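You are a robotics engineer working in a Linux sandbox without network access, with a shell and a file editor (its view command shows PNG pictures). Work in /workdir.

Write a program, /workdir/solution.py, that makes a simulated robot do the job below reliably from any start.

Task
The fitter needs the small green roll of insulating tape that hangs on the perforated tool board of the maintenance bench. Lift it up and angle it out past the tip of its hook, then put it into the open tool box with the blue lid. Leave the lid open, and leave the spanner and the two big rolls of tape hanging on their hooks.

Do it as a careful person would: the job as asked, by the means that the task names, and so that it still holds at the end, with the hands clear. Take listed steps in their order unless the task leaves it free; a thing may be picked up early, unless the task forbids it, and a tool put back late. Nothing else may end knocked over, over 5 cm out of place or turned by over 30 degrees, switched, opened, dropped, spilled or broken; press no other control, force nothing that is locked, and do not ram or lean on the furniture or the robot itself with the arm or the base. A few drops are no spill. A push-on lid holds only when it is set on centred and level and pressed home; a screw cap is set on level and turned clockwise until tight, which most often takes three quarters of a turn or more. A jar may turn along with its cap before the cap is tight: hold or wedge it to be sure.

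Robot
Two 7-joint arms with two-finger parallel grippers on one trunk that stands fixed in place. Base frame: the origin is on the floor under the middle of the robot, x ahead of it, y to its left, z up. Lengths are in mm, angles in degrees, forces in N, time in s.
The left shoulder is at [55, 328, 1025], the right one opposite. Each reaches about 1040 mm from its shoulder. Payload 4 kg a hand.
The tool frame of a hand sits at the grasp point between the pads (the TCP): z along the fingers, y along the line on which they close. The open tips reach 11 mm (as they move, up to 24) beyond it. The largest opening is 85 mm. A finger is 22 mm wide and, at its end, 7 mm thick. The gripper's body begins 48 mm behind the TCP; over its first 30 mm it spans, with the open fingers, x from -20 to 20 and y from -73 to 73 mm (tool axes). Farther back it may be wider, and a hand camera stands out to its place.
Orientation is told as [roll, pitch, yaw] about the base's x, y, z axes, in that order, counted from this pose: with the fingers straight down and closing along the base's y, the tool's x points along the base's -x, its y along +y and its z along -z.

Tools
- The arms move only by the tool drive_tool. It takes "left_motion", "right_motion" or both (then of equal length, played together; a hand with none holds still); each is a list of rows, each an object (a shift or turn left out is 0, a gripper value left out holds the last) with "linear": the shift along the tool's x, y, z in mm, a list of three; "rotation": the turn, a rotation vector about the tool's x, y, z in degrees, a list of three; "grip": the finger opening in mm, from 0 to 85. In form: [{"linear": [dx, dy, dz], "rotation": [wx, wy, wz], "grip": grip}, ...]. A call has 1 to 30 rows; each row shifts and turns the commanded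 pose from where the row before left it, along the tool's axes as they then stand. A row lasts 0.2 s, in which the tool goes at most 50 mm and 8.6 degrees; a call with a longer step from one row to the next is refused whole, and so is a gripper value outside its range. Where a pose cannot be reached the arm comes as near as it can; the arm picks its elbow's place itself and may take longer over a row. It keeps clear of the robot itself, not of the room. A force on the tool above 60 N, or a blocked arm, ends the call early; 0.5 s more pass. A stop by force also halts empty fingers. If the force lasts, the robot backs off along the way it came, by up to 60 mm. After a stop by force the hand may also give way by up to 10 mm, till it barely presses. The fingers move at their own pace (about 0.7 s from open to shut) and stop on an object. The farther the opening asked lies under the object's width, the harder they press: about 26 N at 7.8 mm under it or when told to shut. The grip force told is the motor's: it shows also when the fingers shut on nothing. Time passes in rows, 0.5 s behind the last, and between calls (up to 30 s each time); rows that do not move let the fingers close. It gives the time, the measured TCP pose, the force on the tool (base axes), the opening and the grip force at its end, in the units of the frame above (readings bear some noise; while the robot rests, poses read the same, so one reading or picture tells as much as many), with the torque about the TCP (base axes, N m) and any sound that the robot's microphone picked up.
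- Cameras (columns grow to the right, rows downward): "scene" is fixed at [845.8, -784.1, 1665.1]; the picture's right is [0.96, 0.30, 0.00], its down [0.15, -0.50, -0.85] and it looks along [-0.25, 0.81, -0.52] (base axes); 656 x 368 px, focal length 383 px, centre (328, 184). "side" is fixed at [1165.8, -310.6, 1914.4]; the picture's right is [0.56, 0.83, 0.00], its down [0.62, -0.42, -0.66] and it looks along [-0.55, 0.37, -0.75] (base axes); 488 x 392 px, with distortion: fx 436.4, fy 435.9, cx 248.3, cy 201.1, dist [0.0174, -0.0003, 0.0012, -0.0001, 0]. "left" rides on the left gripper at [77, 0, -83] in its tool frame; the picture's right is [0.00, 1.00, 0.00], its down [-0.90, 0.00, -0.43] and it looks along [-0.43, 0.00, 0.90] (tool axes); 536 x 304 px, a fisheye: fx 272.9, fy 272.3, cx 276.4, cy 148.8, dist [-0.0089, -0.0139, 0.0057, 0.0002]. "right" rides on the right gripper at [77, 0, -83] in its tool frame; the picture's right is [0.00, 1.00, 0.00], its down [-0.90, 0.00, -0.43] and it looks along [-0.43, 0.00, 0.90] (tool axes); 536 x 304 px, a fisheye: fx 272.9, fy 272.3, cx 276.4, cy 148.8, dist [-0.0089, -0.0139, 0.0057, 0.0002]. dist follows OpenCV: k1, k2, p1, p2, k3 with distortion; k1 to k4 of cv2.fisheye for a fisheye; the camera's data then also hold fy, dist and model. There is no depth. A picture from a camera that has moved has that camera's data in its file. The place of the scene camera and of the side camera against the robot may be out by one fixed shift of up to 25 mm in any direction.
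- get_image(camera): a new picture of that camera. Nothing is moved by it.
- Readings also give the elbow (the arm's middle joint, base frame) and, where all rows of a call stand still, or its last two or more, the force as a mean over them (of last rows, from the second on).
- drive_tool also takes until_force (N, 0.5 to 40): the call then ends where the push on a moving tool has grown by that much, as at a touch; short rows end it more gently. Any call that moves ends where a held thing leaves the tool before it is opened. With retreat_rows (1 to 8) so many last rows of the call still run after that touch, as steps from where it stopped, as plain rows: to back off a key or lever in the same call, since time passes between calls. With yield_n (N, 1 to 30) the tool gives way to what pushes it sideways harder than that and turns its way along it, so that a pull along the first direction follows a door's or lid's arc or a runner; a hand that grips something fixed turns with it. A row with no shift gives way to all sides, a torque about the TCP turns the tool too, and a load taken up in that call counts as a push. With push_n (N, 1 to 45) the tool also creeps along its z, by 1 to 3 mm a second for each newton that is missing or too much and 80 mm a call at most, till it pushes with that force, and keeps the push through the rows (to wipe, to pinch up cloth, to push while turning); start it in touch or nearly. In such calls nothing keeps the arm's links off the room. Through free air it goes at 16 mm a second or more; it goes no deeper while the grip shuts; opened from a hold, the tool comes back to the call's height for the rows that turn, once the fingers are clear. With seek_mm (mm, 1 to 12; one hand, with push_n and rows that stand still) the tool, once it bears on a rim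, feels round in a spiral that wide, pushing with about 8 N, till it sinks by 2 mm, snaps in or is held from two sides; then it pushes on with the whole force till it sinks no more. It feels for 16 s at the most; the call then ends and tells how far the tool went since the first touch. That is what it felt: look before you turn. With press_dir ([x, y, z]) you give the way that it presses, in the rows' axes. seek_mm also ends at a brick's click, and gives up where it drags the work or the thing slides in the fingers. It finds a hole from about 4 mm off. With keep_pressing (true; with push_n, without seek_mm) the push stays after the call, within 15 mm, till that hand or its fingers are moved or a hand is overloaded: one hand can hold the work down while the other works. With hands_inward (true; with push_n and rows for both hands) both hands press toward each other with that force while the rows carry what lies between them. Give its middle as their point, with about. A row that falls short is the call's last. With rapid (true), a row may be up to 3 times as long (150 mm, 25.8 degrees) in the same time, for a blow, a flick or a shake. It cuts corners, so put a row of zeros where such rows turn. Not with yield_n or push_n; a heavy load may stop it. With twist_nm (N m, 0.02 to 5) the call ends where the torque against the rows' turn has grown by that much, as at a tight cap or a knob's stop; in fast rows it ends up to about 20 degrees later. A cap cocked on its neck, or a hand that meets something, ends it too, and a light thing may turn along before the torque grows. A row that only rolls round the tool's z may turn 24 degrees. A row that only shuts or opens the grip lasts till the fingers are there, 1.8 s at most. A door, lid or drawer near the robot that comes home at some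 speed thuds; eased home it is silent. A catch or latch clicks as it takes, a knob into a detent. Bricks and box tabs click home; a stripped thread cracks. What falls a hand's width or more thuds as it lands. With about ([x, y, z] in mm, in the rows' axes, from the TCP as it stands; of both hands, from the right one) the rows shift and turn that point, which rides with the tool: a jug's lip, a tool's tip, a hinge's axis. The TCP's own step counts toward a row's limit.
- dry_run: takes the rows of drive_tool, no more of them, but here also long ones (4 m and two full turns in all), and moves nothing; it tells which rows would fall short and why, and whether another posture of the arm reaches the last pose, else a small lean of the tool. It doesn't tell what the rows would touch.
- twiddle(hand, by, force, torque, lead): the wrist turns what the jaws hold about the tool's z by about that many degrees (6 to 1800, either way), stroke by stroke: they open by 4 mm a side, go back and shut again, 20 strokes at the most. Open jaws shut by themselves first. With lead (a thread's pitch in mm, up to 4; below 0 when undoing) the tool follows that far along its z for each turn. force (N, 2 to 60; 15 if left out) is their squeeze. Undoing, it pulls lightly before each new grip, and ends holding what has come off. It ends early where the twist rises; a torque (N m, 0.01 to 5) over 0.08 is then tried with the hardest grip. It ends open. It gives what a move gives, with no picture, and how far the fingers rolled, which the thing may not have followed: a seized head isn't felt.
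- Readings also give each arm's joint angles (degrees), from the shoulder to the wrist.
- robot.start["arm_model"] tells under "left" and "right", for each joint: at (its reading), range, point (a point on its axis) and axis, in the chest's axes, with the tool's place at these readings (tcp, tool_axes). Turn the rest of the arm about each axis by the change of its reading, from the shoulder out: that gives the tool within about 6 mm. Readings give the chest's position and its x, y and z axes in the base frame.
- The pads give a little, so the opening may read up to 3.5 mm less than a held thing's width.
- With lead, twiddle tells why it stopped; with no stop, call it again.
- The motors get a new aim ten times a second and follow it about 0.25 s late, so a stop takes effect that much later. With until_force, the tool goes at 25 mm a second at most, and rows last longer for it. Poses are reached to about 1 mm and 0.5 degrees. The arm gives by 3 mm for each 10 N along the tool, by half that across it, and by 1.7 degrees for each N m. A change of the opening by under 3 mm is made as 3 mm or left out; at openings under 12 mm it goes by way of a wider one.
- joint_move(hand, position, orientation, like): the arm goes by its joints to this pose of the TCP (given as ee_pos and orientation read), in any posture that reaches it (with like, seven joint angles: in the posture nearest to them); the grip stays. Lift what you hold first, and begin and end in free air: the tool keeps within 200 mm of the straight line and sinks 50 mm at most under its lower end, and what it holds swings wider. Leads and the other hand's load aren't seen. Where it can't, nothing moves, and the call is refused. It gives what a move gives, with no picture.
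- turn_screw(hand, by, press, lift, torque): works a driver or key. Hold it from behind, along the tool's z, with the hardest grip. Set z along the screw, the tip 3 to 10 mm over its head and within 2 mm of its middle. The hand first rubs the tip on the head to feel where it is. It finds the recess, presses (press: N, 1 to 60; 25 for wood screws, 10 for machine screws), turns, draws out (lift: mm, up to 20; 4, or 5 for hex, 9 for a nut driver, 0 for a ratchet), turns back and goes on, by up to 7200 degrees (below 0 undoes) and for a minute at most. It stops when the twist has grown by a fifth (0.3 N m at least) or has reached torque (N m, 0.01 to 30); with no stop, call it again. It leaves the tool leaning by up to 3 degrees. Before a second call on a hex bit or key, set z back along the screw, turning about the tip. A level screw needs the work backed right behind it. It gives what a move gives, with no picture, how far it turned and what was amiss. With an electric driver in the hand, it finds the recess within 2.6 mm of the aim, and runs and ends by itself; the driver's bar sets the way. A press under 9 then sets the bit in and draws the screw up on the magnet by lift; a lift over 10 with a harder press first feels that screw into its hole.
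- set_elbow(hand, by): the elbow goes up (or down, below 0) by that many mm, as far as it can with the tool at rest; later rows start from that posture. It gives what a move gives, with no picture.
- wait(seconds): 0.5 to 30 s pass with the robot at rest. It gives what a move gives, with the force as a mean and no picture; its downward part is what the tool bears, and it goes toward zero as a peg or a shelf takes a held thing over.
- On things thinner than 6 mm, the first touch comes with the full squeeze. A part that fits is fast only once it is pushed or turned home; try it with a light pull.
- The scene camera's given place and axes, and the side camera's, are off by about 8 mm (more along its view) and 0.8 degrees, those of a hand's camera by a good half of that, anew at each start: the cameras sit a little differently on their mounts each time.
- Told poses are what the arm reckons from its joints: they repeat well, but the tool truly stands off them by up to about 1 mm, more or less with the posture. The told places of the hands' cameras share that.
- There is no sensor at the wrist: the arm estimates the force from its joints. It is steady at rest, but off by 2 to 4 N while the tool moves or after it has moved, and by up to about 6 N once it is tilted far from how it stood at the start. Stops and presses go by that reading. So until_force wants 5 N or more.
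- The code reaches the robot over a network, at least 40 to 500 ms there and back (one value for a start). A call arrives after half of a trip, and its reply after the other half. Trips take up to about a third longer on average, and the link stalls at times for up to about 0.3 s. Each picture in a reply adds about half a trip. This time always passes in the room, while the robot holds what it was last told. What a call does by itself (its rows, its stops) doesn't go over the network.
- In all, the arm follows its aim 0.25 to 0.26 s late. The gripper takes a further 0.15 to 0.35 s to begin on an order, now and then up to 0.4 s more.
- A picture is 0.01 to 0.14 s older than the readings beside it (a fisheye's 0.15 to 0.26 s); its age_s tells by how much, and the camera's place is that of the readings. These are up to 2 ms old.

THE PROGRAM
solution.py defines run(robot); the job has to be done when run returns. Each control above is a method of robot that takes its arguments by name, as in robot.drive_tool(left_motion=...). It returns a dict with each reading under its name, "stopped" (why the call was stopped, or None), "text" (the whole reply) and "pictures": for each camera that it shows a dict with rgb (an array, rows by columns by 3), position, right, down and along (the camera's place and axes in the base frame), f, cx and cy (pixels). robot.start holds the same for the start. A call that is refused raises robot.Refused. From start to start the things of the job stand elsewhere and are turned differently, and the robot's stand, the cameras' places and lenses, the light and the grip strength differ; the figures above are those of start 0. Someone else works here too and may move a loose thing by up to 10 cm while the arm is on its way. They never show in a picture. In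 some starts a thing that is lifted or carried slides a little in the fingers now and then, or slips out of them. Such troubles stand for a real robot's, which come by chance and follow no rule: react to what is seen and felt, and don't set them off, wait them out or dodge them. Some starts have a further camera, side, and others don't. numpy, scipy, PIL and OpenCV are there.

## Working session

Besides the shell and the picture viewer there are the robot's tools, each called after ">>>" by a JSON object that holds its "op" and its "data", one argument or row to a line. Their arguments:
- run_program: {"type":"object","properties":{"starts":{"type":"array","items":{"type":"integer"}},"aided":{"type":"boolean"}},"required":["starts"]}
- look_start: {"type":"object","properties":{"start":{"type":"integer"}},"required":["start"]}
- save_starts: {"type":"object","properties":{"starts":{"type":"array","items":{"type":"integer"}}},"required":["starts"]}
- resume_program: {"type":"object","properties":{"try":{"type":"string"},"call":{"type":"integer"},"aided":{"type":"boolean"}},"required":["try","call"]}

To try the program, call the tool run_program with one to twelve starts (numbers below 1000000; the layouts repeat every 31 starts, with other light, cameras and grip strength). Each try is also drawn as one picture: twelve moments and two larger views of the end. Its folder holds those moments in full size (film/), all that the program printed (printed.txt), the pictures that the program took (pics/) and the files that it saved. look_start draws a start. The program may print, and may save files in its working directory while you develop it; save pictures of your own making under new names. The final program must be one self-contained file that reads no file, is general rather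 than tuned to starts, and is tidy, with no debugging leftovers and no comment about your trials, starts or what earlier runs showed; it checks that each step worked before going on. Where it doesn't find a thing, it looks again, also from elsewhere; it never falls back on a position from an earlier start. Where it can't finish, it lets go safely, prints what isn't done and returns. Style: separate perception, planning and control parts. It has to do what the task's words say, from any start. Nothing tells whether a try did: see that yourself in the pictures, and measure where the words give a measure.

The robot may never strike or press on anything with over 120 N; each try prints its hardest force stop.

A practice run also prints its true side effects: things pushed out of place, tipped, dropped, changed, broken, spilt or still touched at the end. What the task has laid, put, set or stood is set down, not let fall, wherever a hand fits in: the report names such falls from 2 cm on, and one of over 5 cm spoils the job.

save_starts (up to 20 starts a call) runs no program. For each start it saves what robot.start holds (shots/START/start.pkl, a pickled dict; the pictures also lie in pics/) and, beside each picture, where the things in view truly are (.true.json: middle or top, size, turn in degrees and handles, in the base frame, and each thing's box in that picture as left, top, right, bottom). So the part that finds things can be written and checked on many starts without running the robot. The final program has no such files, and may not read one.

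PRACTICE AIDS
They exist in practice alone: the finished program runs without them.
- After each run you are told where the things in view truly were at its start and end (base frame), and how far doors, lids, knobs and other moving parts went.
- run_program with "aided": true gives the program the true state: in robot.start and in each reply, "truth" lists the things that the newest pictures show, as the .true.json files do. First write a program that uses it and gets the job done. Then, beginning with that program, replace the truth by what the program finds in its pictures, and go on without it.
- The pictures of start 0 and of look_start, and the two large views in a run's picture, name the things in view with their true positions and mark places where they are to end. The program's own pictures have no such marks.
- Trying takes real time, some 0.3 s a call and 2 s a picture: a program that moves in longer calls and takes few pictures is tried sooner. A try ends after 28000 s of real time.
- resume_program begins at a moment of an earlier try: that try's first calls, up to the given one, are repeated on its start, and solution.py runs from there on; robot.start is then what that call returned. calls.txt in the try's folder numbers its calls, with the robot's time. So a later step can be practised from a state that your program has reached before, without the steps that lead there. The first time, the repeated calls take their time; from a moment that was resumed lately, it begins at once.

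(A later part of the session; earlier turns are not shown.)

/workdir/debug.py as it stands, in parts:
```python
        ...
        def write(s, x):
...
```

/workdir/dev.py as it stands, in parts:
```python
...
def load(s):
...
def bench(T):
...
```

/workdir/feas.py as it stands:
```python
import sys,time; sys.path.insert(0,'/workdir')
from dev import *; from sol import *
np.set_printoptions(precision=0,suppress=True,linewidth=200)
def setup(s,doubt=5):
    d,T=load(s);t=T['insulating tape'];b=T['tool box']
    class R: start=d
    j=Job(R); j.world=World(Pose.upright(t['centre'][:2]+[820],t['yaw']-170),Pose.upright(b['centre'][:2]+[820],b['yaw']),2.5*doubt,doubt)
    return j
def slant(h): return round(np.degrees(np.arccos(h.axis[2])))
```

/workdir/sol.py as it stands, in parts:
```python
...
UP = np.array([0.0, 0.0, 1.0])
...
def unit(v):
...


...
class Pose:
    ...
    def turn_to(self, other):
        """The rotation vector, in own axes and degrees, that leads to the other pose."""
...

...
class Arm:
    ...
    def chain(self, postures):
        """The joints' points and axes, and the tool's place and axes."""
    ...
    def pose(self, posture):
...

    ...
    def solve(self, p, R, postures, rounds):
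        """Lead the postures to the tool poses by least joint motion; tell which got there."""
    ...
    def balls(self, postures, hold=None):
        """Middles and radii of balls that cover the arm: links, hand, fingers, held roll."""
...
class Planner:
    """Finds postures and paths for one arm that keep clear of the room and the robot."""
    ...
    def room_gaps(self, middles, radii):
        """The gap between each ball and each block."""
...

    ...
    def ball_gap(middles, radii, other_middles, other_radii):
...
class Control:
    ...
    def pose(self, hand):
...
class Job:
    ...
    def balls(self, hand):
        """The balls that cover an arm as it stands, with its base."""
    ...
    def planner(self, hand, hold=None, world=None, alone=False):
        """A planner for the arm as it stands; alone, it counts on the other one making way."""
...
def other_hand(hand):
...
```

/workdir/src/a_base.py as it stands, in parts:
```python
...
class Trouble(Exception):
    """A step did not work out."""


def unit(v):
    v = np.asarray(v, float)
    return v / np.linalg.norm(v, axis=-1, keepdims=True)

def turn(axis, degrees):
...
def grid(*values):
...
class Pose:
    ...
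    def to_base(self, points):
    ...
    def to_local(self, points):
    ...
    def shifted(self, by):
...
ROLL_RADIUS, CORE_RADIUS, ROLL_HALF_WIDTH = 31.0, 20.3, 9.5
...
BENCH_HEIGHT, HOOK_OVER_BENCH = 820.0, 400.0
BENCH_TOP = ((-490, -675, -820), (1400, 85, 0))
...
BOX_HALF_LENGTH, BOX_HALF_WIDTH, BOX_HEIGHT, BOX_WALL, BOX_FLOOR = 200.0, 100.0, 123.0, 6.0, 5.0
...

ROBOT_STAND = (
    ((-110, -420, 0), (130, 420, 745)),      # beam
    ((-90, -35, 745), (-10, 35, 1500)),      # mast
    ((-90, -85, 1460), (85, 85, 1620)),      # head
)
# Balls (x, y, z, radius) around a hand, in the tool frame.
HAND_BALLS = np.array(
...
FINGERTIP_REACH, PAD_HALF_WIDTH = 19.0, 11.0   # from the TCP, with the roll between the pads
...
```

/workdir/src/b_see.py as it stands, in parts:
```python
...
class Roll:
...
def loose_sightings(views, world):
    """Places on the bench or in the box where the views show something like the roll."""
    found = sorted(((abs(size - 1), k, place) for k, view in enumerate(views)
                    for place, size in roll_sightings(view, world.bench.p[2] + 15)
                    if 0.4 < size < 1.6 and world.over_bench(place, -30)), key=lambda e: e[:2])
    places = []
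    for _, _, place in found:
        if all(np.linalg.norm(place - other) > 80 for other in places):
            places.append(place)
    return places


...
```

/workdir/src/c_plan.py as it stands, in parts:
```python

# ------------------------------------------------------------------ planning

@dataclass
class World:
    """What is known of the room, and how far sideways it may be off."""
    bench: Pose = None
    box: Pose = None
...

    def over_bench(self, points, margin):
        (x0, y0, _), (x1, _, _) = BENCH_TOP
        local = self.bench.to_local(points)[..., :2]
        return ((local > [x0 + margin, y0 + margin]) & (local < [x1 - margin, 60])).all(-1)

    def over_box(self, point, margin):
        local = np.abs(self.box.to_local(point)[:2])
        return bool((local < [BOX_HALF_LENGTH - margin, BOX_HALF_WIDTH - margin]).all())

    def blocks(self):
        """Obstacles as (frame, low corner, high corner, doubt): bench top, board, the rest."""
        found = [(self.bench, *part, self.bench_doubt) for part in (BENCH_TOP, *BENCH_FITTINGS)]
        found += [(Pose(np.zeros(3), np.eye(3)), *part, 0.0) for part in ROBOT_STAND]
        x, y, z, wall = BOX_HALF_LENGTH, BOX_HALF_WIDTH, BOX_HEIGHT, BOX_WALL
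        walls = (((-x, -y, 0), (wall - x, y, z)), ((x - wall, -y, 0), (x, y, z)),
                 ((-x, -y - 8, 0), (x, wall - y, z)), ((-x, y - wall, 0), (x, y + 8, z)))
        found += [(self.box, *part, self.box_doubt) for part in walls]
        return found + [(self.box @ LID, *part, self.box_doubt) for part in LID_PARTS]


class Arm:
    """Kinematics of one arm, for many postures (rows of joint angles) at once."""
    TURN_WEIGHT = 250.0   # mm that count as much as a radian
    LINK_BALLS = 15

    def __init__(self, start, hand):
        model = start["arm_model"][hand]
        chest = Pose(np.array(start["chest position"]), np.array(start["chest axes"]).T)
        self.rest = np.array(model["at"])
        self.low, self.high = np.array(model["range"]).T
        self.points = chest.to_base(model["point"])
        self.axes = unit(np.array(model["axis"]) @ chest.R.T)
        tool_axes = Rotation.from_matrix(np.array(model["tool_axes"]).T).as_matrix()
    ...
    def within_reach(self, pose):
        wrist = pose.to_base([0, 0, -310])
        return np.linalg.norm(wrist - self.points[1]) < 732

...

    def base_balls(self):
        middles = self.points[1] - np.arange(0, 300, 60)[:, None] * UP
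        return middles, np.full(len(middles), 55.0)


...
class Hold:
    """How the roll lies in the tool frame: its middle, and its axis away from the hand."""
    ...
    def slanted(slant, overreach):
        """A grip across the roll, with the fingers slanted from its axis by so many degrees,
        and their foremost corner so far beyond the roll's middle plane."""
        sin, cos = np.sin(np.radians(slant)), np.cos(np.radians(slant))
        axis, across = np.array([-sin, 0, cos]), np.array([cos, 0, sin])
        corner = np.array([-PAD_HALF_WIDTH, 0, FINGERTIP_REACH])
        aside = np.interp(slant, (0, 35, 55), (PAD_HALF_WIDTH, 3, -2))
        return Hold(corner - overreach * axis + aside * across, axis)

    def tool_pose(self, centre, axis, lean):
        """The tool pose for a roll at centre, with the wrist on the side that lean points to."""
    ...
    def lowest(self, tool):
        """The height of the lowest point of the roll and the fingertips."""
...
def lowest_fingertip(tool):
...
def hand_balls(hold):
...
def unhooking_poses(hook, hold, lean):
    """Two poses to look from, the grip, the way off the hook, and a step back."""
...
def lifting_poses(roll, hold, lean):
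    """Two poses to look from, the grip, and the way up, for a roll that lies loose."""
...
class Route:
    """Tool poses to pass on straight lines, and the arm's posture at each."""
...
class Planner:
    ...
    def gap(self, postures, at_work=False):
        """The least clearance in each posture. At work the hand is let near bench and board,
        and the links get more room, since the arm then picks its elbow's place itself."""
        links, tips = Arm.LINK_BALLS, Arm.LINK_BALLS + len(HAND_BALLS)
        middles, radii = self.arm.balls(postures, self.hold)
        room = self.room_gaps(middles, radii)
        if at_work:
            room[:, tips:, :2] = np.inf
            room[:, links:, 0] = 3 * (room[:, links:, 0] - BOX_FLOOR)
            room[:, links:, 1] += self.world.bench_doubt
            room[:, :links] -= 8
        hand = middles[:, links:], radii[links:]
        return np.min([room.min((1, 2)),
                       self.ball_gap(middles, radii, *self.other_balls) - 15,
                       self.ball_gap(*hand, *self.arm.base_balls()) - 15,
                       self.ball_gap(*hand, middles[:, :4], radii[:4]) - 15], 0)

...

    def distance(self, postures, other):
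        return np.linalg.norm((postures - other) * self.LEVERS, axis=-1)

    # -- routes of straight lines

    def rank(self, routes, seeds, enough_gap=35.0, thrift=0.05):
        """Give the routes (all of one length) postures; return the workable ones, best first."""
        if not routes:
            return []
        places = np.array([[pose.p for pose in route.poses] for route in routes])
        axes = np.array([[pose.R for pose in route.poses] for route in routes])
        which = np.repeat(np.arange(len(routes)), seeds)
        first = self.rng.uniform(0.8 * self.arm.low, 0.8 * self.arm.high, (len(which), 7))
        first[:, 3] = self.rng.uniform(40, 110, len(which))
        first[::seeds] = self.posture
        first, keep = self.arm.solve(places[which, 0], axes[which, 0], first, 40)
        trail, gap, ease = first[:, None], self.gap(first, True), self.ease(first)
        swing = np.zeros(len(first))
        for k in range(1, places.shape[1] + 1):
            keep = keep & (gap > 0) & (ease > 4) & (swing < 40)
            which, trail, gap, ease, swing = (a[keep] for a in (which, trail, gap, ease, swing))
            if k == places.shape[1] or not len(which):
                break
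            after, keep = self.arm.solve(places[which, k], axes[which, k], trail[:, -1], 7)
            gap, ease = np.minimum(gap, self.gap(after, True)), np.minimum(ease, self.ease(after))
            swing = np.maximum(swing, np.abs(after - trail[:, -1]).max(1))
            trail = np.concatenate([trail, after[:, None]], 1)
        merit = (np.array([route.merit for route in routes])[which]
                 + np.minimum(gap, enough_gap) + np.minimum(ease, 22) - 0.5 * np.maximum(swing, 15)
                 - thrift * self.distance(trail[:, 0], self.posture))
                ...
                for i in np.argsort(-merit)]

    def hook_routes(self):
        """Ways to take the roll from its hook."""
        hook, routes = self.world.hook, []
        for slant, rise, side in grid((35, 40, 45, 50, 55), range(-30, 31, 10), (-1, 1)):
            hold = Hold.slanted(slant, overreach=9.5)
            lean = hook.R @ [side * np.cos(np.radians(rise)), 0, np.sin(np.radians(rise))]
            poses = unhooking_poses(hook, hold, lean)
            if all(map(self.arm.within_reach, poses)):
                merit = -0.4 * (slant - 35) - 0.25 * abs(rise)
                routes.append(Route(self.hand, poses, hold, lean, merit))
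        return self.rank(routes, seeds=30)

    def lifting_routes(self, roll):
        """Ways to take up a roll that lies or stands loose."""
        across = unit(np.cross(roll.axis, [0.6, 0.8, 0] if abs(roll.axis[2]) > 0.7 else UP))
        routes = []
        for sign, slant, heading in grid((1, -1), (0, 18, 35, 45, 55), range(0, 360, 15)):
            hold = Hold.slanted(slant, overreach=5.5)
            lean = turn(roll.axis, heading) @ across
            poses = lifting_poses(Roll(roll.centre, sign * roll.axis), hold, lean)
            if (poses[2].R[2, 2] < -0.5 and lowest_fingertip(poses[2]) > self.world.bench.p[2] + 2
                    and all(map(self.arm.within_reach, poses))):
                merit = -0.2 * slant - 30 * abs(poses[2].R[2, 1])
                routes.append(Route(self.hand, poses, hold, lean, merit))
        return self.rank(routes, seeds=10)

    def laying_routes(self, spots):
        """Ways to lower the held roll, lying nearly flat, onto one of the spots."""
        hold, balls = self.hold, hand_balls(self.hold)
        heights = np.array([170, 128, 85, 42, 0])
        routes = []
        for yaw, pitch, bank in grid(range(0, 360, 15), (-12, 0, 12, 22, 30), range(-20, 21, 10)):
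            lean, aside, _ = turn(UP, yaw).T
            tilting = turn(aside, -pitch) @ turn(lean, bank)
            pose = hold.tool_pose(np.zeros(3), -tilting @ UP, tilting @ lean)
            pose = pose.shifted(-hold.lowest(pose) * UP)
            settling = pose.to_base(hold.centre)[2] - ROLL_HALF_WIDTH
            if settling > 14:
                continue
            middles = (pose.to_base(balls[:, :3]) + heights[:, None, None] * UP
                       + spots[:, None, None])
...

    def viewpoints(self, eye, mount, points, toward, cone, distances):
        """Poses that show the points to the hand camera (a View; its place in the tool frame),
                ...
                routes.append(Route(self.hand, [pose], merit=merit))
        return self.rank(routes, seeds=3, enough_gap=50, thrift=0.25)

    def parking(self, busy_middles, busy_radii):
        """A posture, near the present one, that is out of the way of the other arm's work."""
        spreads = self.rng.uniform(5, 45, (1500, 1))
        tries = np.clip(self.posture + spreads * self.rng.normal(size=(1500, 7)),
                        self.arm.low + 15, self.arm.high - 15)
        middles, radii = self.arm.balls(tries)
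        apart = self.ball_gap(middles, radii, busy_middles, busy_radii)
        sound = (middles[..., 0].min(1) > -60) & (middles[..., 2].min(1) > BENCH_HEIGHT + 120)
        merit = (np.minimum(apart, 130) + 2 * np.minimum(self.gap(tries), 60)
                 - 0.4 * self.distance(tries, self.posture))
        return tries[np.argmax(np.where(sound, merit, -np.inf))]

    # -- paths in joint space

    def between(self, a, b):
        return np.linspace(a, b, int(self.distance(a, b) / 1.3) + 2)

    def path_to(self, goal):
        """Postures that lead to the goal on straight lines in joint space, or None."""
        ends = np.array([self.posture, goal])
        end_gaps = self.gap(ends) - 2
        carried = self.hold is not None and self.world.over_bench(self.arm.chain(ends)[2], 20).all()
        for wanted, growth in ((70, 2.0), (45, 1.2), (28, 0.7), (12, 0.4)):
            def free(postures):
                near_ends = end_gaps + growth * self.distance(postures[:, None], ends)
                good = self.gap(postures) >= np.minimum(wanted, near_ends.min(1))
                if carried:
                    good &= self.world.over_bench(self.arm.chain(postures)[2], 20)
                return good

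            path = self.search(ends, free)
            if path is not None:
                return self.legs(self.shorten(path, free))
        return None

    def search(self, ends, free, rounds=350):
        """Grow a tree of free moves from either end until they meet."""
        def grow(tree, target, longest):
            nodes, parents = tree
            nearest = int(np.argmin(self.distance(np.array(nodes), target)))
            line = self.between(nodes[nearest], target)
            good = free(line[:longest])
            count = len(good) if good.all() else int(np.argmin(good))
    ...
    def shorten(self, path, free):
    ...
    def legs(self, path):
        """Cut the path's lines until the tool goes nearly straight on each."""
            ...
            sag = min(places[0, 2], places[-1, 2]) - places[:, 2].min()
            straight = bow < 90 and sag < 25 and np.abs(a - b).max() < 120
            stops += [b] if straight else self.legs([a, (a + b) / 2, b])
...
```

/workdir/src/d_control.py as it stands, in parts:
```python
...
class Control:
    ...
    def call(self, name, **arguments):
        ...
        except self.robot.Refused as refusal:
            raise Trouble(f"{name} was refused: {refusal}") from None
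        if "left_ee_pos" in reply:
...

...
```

```bash
cd /workdir; cat > t4.py <<'EOF'
from feas import *
j=setup(4); M=pickle.load(open('runs/007_start4/moves.pkl','rb'))
for h,a,q,b,st,oq in M:
    arm=j.arms[h]; pts,ax,p,R=arm.chain(q); el=-1 if b is None else np.linalg.norm(arm.chain(b)[0][0,3]-pts[0,3])
    P=j.planner(h); mid,rad=arm.balls(q); room=P.room_gaps(mid,rad)[0]
    om,orad=j.arms[other_hand(h)].balls(oq)
    line=np.linspace(a,q,30); pl=arm.chain(line)[2]; bow=np.linalg.norm(pl-np.linspace(pl[0],pl[-1],30),axis=1).max(); sag=min(pl[0,2],pl[-1,2])-pl[:,2].min()
    m2,_=arm.balls(line); r2=P.room_gaps(m2,rad)
    if el>13 or el<0 or st: print(h[0],'el %.0f'%el,'q',q,'tcp',p[0],'elbow',pts[0,3],'wrist',pts[0,5],'stand',r2[...,7:10].min((0,1)),'room %.0f'%r2.min(),'other %.0f'%Planner.ball_gap(m2,rad,om[0],orad).min(),'bow %.0f sag %.0f'%(bow,sag), '\n      got tcp %s elbow %s %s'%(arm.pose(b).p,arm.chain(b)[0][0,3],(st or '')[:250]) if b is not None else '')
EOF
OMP_NUM_THREADS=1 python3 t4.py
```

```text
r el 20 q [ 35.  50. 102.  69. -21.  96.  88.] tcp [ 470. -529. 1153.] elbow [ 336. -155. 1289.] wrist [ 545. -362. 1402.] stand [294. 239. 237.] room 112 other 279 bow 31 sag 0 
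      got tcp [ 470. -529. 1153.] elbow [ 324. -159. 1304.] 
r el 113 q [ 52.  60. 125.  69. -21.  93. 120.] tcp [ 474. -444. 1259.] elbow [ 300.  -51. 1228.] wrist [ 502. -186. 1427.] stand [278. 196. 222.] room 100 other 204 bow 12 sag 0 
      got tcp [ 474. -444. 1258.] elbow [ 230.  -75. 1314.] 
r el 13 q [ 43.  37.  76.  75. -30.  75.  53.] tcp [ 616. -369. 1086.] elbow [ 254. -162. 1358.] wrist [ 536. -299. 1377.] stand [300. 173. 131.] room 131 other 242 bow 31 sag 0 
      got tcp [ 616. -369. 1086.] elbow [ 249. -172. 1366.] 
r el 322 q [ 42. -32.  -4.  73. -73. -45. -73.] tcp [ 249. -397. 1831.] elbow [-101. -481. 1383.] wrist [  37. -324. 1617.] stand [317. 195.  69.] room 69 other 199 bow 82 sag 0 
      got tcp [ 249. -396. 1831.] elbow [ 220. -450. 1395.] 
r el 14 q [126. -28.  18.  75. -18. -50. -41.] tcp [ 239. -226. 1891.] elbow [ 181. -488. 1395.] wrist [ 126. -261. 1605.] stand [320. 228. 128.] room 128 other 332 bow 30 sag 0 
      got tcp [ 239. -227. 1891.] elbow [ 168. -493. 1397.] 
r el 14 q [-47.  65. -84.  77.  61.  79.  41.] tcp [ 630. -413.  915.] elbow [ 310. -613. 1211.] wrist [ 584. -458. 1218.] stand [274. 308. 377.] room 78 other 90 bow 34 sag 0 
      got tcp [ 630. -413.  914.] elbow [ 307. -607. 1224.] 
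r el -1 q [ 54. -43.  47.  86.  28.  29. -66.] tcp [ 476. -580. 1512.] elbow [-100. -564. 1336.] wrist [ 167. -577. 1501.] stand [305. 220. 169.] room 169 other 117 bow 73 sag 0 
r el 35 q [ -8.  12. -81.  31. -70. -22.  92.] tcp [ 431. -131. 1928.] elbow [ 142. -352. 1437.] wrist [ 240. -203. 1695.] stand [331. 181.  50.] room 50 other 108 bow 23 sag 0 
      got tcp [ 371. -116. 1944.] elbow [ 107. -348. 1442.] stopped (right hand): the force on the tool passed its limit at 60 N (the readings are from after the stop); the commanded pose is now the measured one
r el 128 q [-34.  26. -96.  33. -47. -59. 100.] tcp [ 580. -552. 1774.] elbow [ 200. -440. 1406.] wrist [ 373. -355. 1654.] stand [323. 249. 123.] room 123 other 88 bow 65 sag 0 
      got tcp [ 372. -124. 1947.] elbow [ 108. -360. 1442.] stopped (right hand): the arm was blocked (hand on something outside); the commanded pose is now the measured one
r el 55 q [ 19.  -4. -42.  36. -38.   2.  41.] tcp [ 161.  -28. 1963.] elbow [  30. -348. 1444.] wrist [  95. -191. 1708.] stand [332. 206.  82.] room 82 other 143 bow 30 sag 0 
      got tcp [ 321. -108. 1966.] elbow [  85. -341. 1445.] stopped (right hand): the arm was blocked (hand on something outside); the commanded pose is now the measured one
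r el 248 q [-25.  40. -45.  31. -26. -19.  25.] tcp [ 823. -541. 1658.] elbow [ 300. -450. 1349.] wrist [ 583. -452. 1484.] stand [309. 234. 109.] room 109 other 86 bow 81 sag 0 
      got tcp [ 378. -143. 1959.] elbow [  97. -343. 1444.] stopped (right hand): the force on the tool passed its limit at 87 N (the readings are from after the stop); the commanded pose is now the measured one
r el 117 q [-23.  22. -44.  41. -48.   8.  50.] tcp [ 719. -255. 1728.] elbow [ 199. -395. 1417.] wrist [ 460. -342. 1583.] stand [326. 251. 149.] room 149 other 112 bow 35 sag 0 
      got tcp [ 373. -143. 1962.] elbow [  97. -343. 1444.] stopped (right hand): the force on the tool passed its limit at 69 N (the readings are from after the stop); the commanded pose is now the measured one
r el 340 q [ -86.   68. -134.  104.    6.   68.  -89.] tcp [ 305. -263. 1251.] elbow [  69. -718. 1187.] wrist [ 273. -551. 1359.] stand [268. 333. 315.] room 103 other 151 bow 64 sag 0 
      got tcp [ 304. -262. 1251.] elbow [ -30. -479. 1408.] 
```

View /workdir/runs/007_start4/film.png

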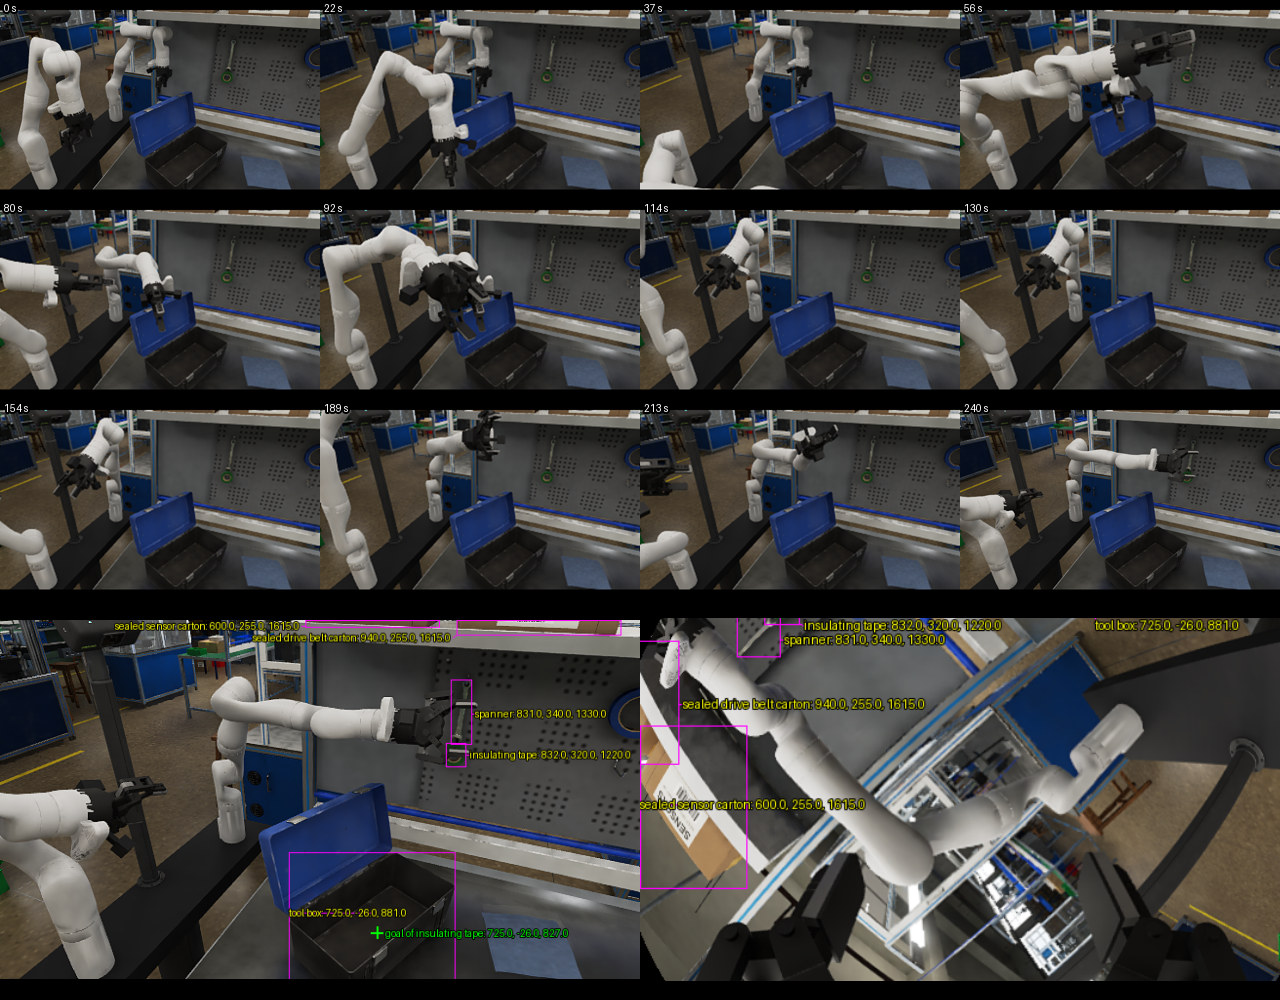

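```bash
cd /workdir; cat > t4.py <<'EOF'
from feas import *
j=setup(4); M=pickle.load(open('runs/007_start4/moves.pkl','rb')); rows=[]
for h,a,q,b,st,oq in M:
    if st and b is not None: continue
    arm=j.arms[h]; pts,ax,p,R=arm.chain(q); el=999 if b is None else np.linalg.norm(arm.chain(b)[0][0,3]-pts[0,3])
    line=np.linspace(a,q,30); P,_,pl,Rl=arm.chain(line)
    bow=lambda pl:np.linalg.norm(pl-np.linspace(pl[0],pl[-1],30),axis=1).max(); sag=lambda pl:min(pl[0,2],pl[-1,2])-pl[:,2].min()
    rot=np.linalg.norm(arm.pose(a).turn_to(arm.pose(q)))
    sw=unit(pts[0,5]-pts[0,1]); e=pts[0,3]-pts[0,1]; e=unit(e-sw*(e@sw)); up=unit(UP-sw*sw[2])
    q2,ok=arm.solve(p,R,[a],40)
    rows.append([el,np.abs(a-q).max(),np.linalg.norm(a-q),bow(pl),sag(pl),bow(P[:,5]),sag(P[:,5]),rot,np.linalg.norm(pl[0]-pl[-1]),np.degrees(np.arccos(e@up)),np.abs(q2[0]-q).max(),*pts[0,3]])
rows=np.array(rows); print('el maxdq normdq bow sag wbow wsag rot dist swivel minnormdev elbow'); print(rows[np.argsort(-rows[:,0])])
EOF
OMP_NUM_THREADS=1 python3 t4.py
```

```text
el maxdq normdq bow sag wbow wsag rot dist swivel minnormdev elbow
[[ 999.   60.   85. ... -100. -564. 1336.]
 [ 340.   97.  132. ...   69. -718. 1187.]
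 [ 322.   38.   66. ... -101. -481. 1383.]
 ...
 [   0.   41.   68. ...  -23. -523. 1389.]
 [   0.   29.   51. ...   18. -370. 1441.]
 [   0.   42.   63. ...  -28. -386. 1432.]]
```

```bash
cd /workdir; sed -i 's/^rows=np.array(rows);/np.set_printoptions(threshold=99999); rows=np.array(rows);/' t4.py; OMP_NUM_THREADS=1 python3 t4.py | tr -d '.'
```

```text
el maxdq normdq bow sag wbow wsag rot dist swivel minnormdev elbow
[[ 999   60   85   73    0   85    0   71   45   85   67 -100 -564 1336]
 [ 340   97  132   64    0   28    0   53  430  111   55   69 -718 1187]
 [ 322   38   66   82    0   56    0   36  407  113   42 -101 -481 1383]
 [ 113   36   50   12    0   12    0   36  136  105   23  300  -51 1228]
 [  20   58   85   31    0   33    0   65  125   77   52  336 -155 1289]
 [  14   30   49   34    0   24    0   47  390   71   16  310 -613 1211]
 [  14   40   49   30    0   11    0   35  180   64   21  181 -488 1395]
 [  13   46   67   31    0    9    0   66  235   47   15  254 -162 1358]
 [  11   40   60   29    7   11    0   40  230   73   29  435 -500 1111]
 [  11   61   97   29   20   18    0   99  207   43   38  221   74 1318]
 [  10   42   62   34    0    9    0   39  283   67   24  -15 -457 1419]
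 [   9   39   69   69    0   61    0   48  567   28   38  356 -406 1314]
 [   9   40   64   40    0   13    0   46  353   72   13   49 -518 1401]
 [   9   23   42   15    0    4    0   41  171   33   13   30 -428 1433]
 [   9   44   65   27    9    6    0   78  165   26   14  240 -244 1395]
 [   8   42   58   49    0   15    0   64  510   55   20  198 -527 1370]
 [   7   13   21    7    0    8    0   13  149   19    4   63 -415 1437]
 [   7   39   69   62    0   32    0   60  458   60    2   23 -476 1418]
 [   7   32   43   21    7    4    0   41  220    3    6  181   96 1352]
 [   7   39   47   27    0   10    0   33  219   63   23  134 -514 1396]
 [   6   30   42   19    0   22    0   34   92   48   27  -97 -407 1407]
 [   6   39   57   27    0   11    0   47  331   39   33  389 -488 1234]
 [   6   19   25   10    0    7    0   24  277   27   13  159 -413 1425]
 [   6   40   62   39    0   14    0   53  394   67    5  154 -539 1378]
 [   5   92  113   38    0    3    0   77  251   14   15  270  170 1352]
 [   5   28   39    3    0    5    0   32  127    7   12  217  175 1383]
 [   5   30   43   23    0   24    0   42  195   91   10   26 -693 1235]
 [   5   58   84   17    1   25    0   55   73   34   54  296 -342 1373]
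 [   5   30   42   28    0   25    0   45  320   90    5  227 -706 1114]
 [   5   32   44   22    0   25    0   39   56   85   20 -100 -564 1336]
 [   5   48   73   40    0   27    0   18  151   15   20   31 -346 1444]
 [   5   12   18    1    0    1    0   14   54    6    4  228  136 1358]
 [   5   29   49   30    0   27    0   43  271  172    0   -2 -643 1299]
 [   4   40   54   61    0   46    0   63  577   45   24  249 -497 1362]
 [   4    5    8    0    0    1    0    8   23   30    1   88 -206 1426]
 [   4    8   12    1    0    0    0    3   24   42    7  262 -462 1369]
 [   4   23   34   15    0    6    0   43  256   11    6  182  134 1376]
 [   4   26   31    2    0    0    0   15   54   26   18  249  152 1356]
 [   3   38   68   51    0   24    0   47  316    5   25   12 -370 1441]
 [   3   31   57   28    0   32    0   10  321   11   33  312 -460 1336]
 [   3   39   49   26    0   13    0   41  252   50    6   29 -527 1396]
 [   3   28   49   28    0   29    0   53  303  160    4  174 -702 1186]
 [   3   91  113   30    0    3    0   66  257   24   43  254  154 1354]
 [   3   48   66   21    5    8    0   56  119   45   38  337 -503 1290]
 [   3   38   68   39    0   24    2   26  252   43   43  140 -421 1428]
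 [   2   43   57   36    0    1    0   44   95    3   22  265  174 1357]
 [   2   23   26    4    0    7    0   21  119   34    6   73 -452 1427]
 [   2   34   49   28    1    1    0   48  276    4   17  220  153 1371]
 [   2   35   50   29    0    1    0   45  168    4   23  243  162 1364]
 [   2   91  132   53    0   21    2  162  293    0   28  128 -339 1440]
 [   2   54   85   69   18   36    0   27  284   81   84  359 -610 1122]
 [   2   34   51   25    0   26    0   42  305    4   41    8 -332 1442]
 [   2   34   48   25    0    1    0   44  200    3    5  287  188 1349]
 [   2   41   61   26    0   17    0   19  320   14   21  211  256 1410]
 [   2   52   83   56    0   26    0   40  321   29   47  324 -440 1333]
 [   2   29   49   31    0   26    0   33  211  124   11  -77 -499 1385]
 [   2   44   68   49    0   31    0   57  452  152   30  -58 -577 1344]
 [   1   55   73   15    0    7    0   50  186   65   38  281 -601 1259]
 [   1  114  165   69    0   93    0   97  199    4   93  155 -407 1427]
 [   1   60  101   61    0   42    0   99  400    9   43  139 -437 1424]
 [   1   39   48   35    0   27    0   33  414   48   14  268 -485 1356]
 [   1   14   22    4    0    4    0   14  126    3   11  119 -382 1438]
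 [   1   40   51   27    0   12    0   37  259   57   14   82 -527 1396]
 [   1   32   36   18    0    3    0   37  182   38    9   23 -503 1407]
 [   1   41   68   74    0   75    0   59  323    4   49  114 -312 1442]
 [   1   49   85   74    0   47    0   44  482    9   63   -0 -338 1441]
 [   1   36   67   41    0   21    0   34  217    8   46   88 -340 1444]
 [   1   47   70   37    0   24    0   33  279   77   30  -62 -436 1413]
 [   1   28   49   33    0   26    0   26  209   47   23  -25 -370 1435]
 [   1   46   70   66    0   37    0   73  553  109   32   53 -690 1243]
 [   1   99  120   40    1   22    0   78  328    5   43  197  147 1378]
 [   0   37   64   69    0   53    0   20  436    2   53   72 -335 1445]
 [   0   31   57   28    0   37    0   28  206    6   40  185 -324 1426]
 [   0   41   68   49    0   78    0   73  272  168   12  -23 -523 1389]
 [   0   29   51   15    0    7    0   42  194   14    5   18 -370 1441]
 [   0   42   63   30    0    8    0   33  222   22   26  -28 -386 1432]]
```

```bash
cd /workdir; mkdir -p old; cp -r src old/src_v1; python3 - <<'EOF'
def sub(p,old,new,count=1):
    s=open(p).read(); assert old in s,(p,old); open(p,'w').write(s.replace(old,new,count))
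def between(p,a,b,new):
    s=open(p).read(); i=s.index(a); k=s.index(b,i); open(p,'w').write(s[:i]+new+s[k:])
A,C,D,E='src/a_base.py','src/c_plan.py','src/d_control.py','src/e_job.py'
sub(A,'''    """A step did not work out."""
''','''    """A step did not work out."""


class Refusal(Trouble):
    """The robot would not take an order; nothing has moved."""
''')
between(A,'ROBOT_STAND = (','# Balls (x, y, z','''KEEP_OUT = (
    ((-110, -420, 0), (130, 420, 745)),              # the robot's beam
    ((-90, -35, 745), (-10, 35, 1500)),              # its mast
    ((-90, -85, 1460), (85, 85, 1620)),              # its head
    ((-2000, -2000, 1780), (2000, 2000, 3000)),      # overhead
    ((-2000, -2000, 0), (-180, 2000, 3000)),         # behind
    ((-2000, -2000, 0), (2000, -950, 3000)),         # far to the right
    ((-2000, 950, 0), (2000, 2000, 3000)),           # far to the left
)
''')
sub(C,'for part in ROBOT_STAND]','for part in KEEP_OUT]')
between(C,'    def over_bench(self','    def over_box(','''    def inside_bench(self, points):
        """How far points lie inside the open edges of the bench top, seen from above."""
        (x0, y0, _), (x1, y1, _) = BENCH_TOP
        x, y, _ = self.bench.to_local(points).T
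        return np.where(y < y1, np.min([x - x0, x1 - x, y - y0], 0), -np.inf)

''')
sub('src/b_see.py','world.over_bench(place, -30)','world.inside_bench(place) > -30')
sub(C,"    LINK_BALLS = 15\n","    ELBOW_BALLS, WRIST_BALLS, LINK_BALLS = slice(11, 13), slice(13, 15), 15\n")
sub(C,'''    def base_balls(self):
''','''    def droop(self, middles):
        """Degrees by which the elbow is swung down from its highest place, from the balls."""
        elbow, wrist = (middles[:, part].mean(1) - self.points[1]
                        for part in (self.ELBOW_BALLS, self.WRIST_BALLS))
        plane, upright = unit(np.cross(wrist, elbow)), unit(np.cross(wrist, UP))
        return np.degrees(np.arccos(np.clip((plane * upright).sum(1), -1, 1)))

    def base_balls(self):
''')
sub(C,"aside = np.interp(slant, (0, 35, 55), (PAD_HALF_WIDTH, 3, -2))","aside = np.interp(slant, (0, 35, 65), (PAD_HALF_WIDTH, 1, -6))")
sub(C,'''        and the links get more room, since the arm then picks its elbow's place itself."""''','''        and the links get more room, since the arm then picks its elbow's place itself.
        A drooping elbow counts as little clearance, because the arm does not keep to it."""''')
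sub(C,'''        return np.min([room.min((1, 2)),
''','''        return np.min([room.min((1, 2)), 2.5 * (90 - self.arm.droop(middles)),
''')
sub(C,'''    def distance(self, postures, other):
        return np.linalg.norm((postures - other) * self.LEVERS, axis=-1)
''','''    @classmethod
    def distance(cls, postures, other):
        return np.linalg.norm((postures - other) * cls.LEVERS, axis=-1)
''')
sub(C,"def rank(self, routes, seeds, enough_gap=35.0, thrift=0.05):","def rank(self, routes, seeds, thrift=0.05, enough_gap=35.0):")
between(C,'    def hook_routes(self):','    def viewpoints(','''    def hook_routes(self):
        """Ways to take the roll from its hook."""
        hook, routes = self.world.hook, []
        for slant in range(35, 66, 5):
            hold = Hold.slanted(slant, overreach=9.0)
            for rise, side in grid(range(-30, 31, 10), (-1, 1)):
                lean = hook.R @ [side * np.cos(np.radians(rise)), 0, np.sin(np.radians(rise))]
                poses = unhooking_poses(hook, hold, lean)
                if all(map(self.arm.within_reach, poses)):
                    merit = -0.4 * (slant - 35) - 0.25 * abs(rise)
                    routes.append(Route(self.hand, poses, hold, lean, merit))
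        return self.rank(routes, seeds=30)

    def lifting_routes(self, roll):
        """Ways to take up a roll that lies or stands loose."""
        across = unit(np.cross(roll.axis, [0.6, 0.8, 0] if abs(roll.axis[2]) > 0.7 else UP))
        routes = []
        for slant in (0, 18, 35, 45, 55):
            hold = Hold.slanted(slant, overreach=7.0)
            for sign, heading in grid((1, -1), range(0, 360, 15)):
                lean = turn(roll.axis, heading) @ across
                poses = lifting_poses(Roll(roll.centre, sign * roll.axis), hold, lean)
                if (poses[2].R[2, 2] < -0.5 and all(map(self.arm.within_reach, poses))
                        and lowest_fingertip(poses[2]) > self.world.bench.p[2] + 1):
                    merit = -0.2 * slant - 30 * abs(poses[2].R[2, 1])
                    routes.append(Route(self.hand, poses, hold, lean, merit))
        return self.rank(routes, seeds=10)

    def laying_routes(self, spots, thrift=CARRYING_THRIFT):
        """Ways to lower the held roll onto one of the spots, so that it settles but little."""
        hold, balls = self.hold, hand_balls(self.hold)
        heights = np.array([170, 128, 85, 42, 0])
        routes = []
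        for yaw, pitch, bank in grid(range(0, 360, 15), (-12, 0, 12, 22, 30, 38), range(-20, 21, 10)):
            lean, aside, _ = turn(UP, yaw).T
            tilting = turn(aside, -pitch) @ turn(lean, bank)
            pose = hold.tool_pose(np.zeros(3), -tilting @ UP, tilting @ lean)
            pose = pose.shifted(-hold.lowest(pose) * UP)
            settling = pose.to_base(hold.centre)[2] - ROLL_HALF_WIDTH
            near = spots[self.arm.within_reach(pose.shifted(spots + heights[0] * UP))
                         & self.arm.within_reach(pose.shifted(spots))]
            if settling > 18 or not len(near):
                continue
            middles = pose.to_base(balls[:, :3]) + heights[:, None, None] * UP + near[:, None, None]
            gaps = self.room_gaps(middles, balls[:, 3])[..., 1:].min((1, 2, 3))
            routes += [Route(self.hand, [pose.shifted(spot + height * UP) for height in heights],
                             hold, merit=-0.7 * settling, gap=gap)
                       for spot, gap in zip(near, gaps) if gap > 0]
        routes.sort(key=lambda r: -(r.merit + min(r.gap, 35) + self.rng.uniform(0, 15)))
        return self.rank(routes[:200], 8, thrift) or self.rank(routes[200:900], 8, thrift)

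    def box_routes(self, thrift=CARRYING_THRIFT):
        spots = grid(range(-140, 141, 35), range(-48, 49, 12), [BOX_FLOOR])
        routes = self.laying_routes(self.world.box.to_base(spots), thrift)
        return [route for route in routes if route.gap > LEAST_BOX_GAP]

    def bench_routes(self, taker):
        """Ways to lay the roll on a free part of the bench, if possible within easy reach of
        the arm that is to take it."""
        spots = self.world.bench.to_base(grid(range(-390, 121, 45), range(-570, -99, 45), [0]))
        x, y, _ = self.world.box.to_local(spots).T
        spots = spots[(np.abs(x) > BOX_HALF_LENGTH + 90) | (y < -BOX_HALF_WIDTH - 90)
                      | (y > BOX_HALF_WIDTH + 210)]
        reach = np.linalg.norm(spots[:, :2] - taker.points[1, :2], axis=1)
        for farthest in (660, 760, 860, np.inf):
            routes = self.laying_routes(spots[(reach > 300) & (reach < farthest)])
            if routes and (routes[0].gap > 20 or farthest == np.inf):
                return routes
        return []

''')
sub(C,"        return np.linalg.norm(wrist - self.points[1]) < 732","        return np.linalg.norm(wrist - self.points[1], axis=-1) < 732")
sub(C,'''# ------------------------------------------------------------------ planning
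''','''# ------------------------------------------------------------------ planning

LEAST_BOX_GAP = 5.0       # between the hand and the box
CARRYING_THRIFT = 0.15    # merit that a degree of travel costs with the roll in the hand

''')
sub(C,"self.rank(routes, seeds=3, enough_gap=50, thrift=0.25)","self.rank(routes, seeds=3, thrift=0.25, enough_gap=50)")
between(C,'    def parking(self','    # -- paths in joint','''    def parking(self, busy_middles, busy_radii):
        """Routes, best first, to postures that are out of the way of the other arm's work."""
        around = np.array([self.posture, self.arm.rest])[self.rng.integers(2, size=2000)]
        spreads = self.rng.uniform(5, 40, (len(around), 1))
        tries = np.clip(around + spreads * self.rng.normal(size=around.shape),
                        self.arm.low + 15, self.arm.high - 15)
        middles, radii = self.arm.balls(tries)
        apart = self.ball_gap(middles, radii, busy_middles, busy_radii)
        merit = (np.minimum(apart, 130) + 2 * np.minimum(self.gap(tries), 60)
                 - 0.4 * self.distance(tries, self.posture))
        merit[middles[..., 2].min(1) < BENCH_HEIGHT + 120] = -np.inf
        return [Route(self.hand, [self.arm.pose(tries[k])], postures=tries[k, None])
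                for k in np.argsort(-merit)[:30]]

''')
between(C,'    def path_to(self','    def search(','''    def path_to(self, goal):
        """Postures that lead to the goal on straight lines in joint space, or None.
        Clearance is weighed against length; the roll is carried over the bench top."""
        ends = np.array([self.posture, goal])
        end_gaps = self.gap(ends) - 2
        end_inside = self.world.inside_bench(self.arm.chain(ends)[2]).min() - 10
        best, least = None, np.inf
        for wanted, growth, toll in ((70, 2.0, 0), (45, 1.2, 20), (28, 0.7, 70), (12, 0.4, 200)):
            def free(postures):
                near_ends = end_gaps + growth * self.distance(postures[:, None], ends)
                good = self.gap(postures) >= np.minimum(wanted, near_ends.min(1))
                if self.hold is not None:
                    inside = self.world.inside_bench(self.arm.chain(postures)[2])
                    good &= inside >= min(2 * wanted, end_inside)
                return good

            path = self.search(ends, free) if toll + self.distance(*ends) < least else None
            if path is not None:
                path = np.array(self.shorten(path, free))
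                cost = toll + self.distance(path[1:], path[:-1]).sum()
                if cost < least:
                    best, least = path, cost
        return None if best is None else self.legs(best)

''')
sub(C,"straight = bow < 90 and sag < 25 and np.abs(a - b).max() < 120","straight = bow < 55 and sag < 25 and np.abs(a - b).max() < 90")
sub(D,'raise Trouble(f"{name} was refused','raise Refusal(f"{name} was refused')
EOF
```

```text
(no output)
```

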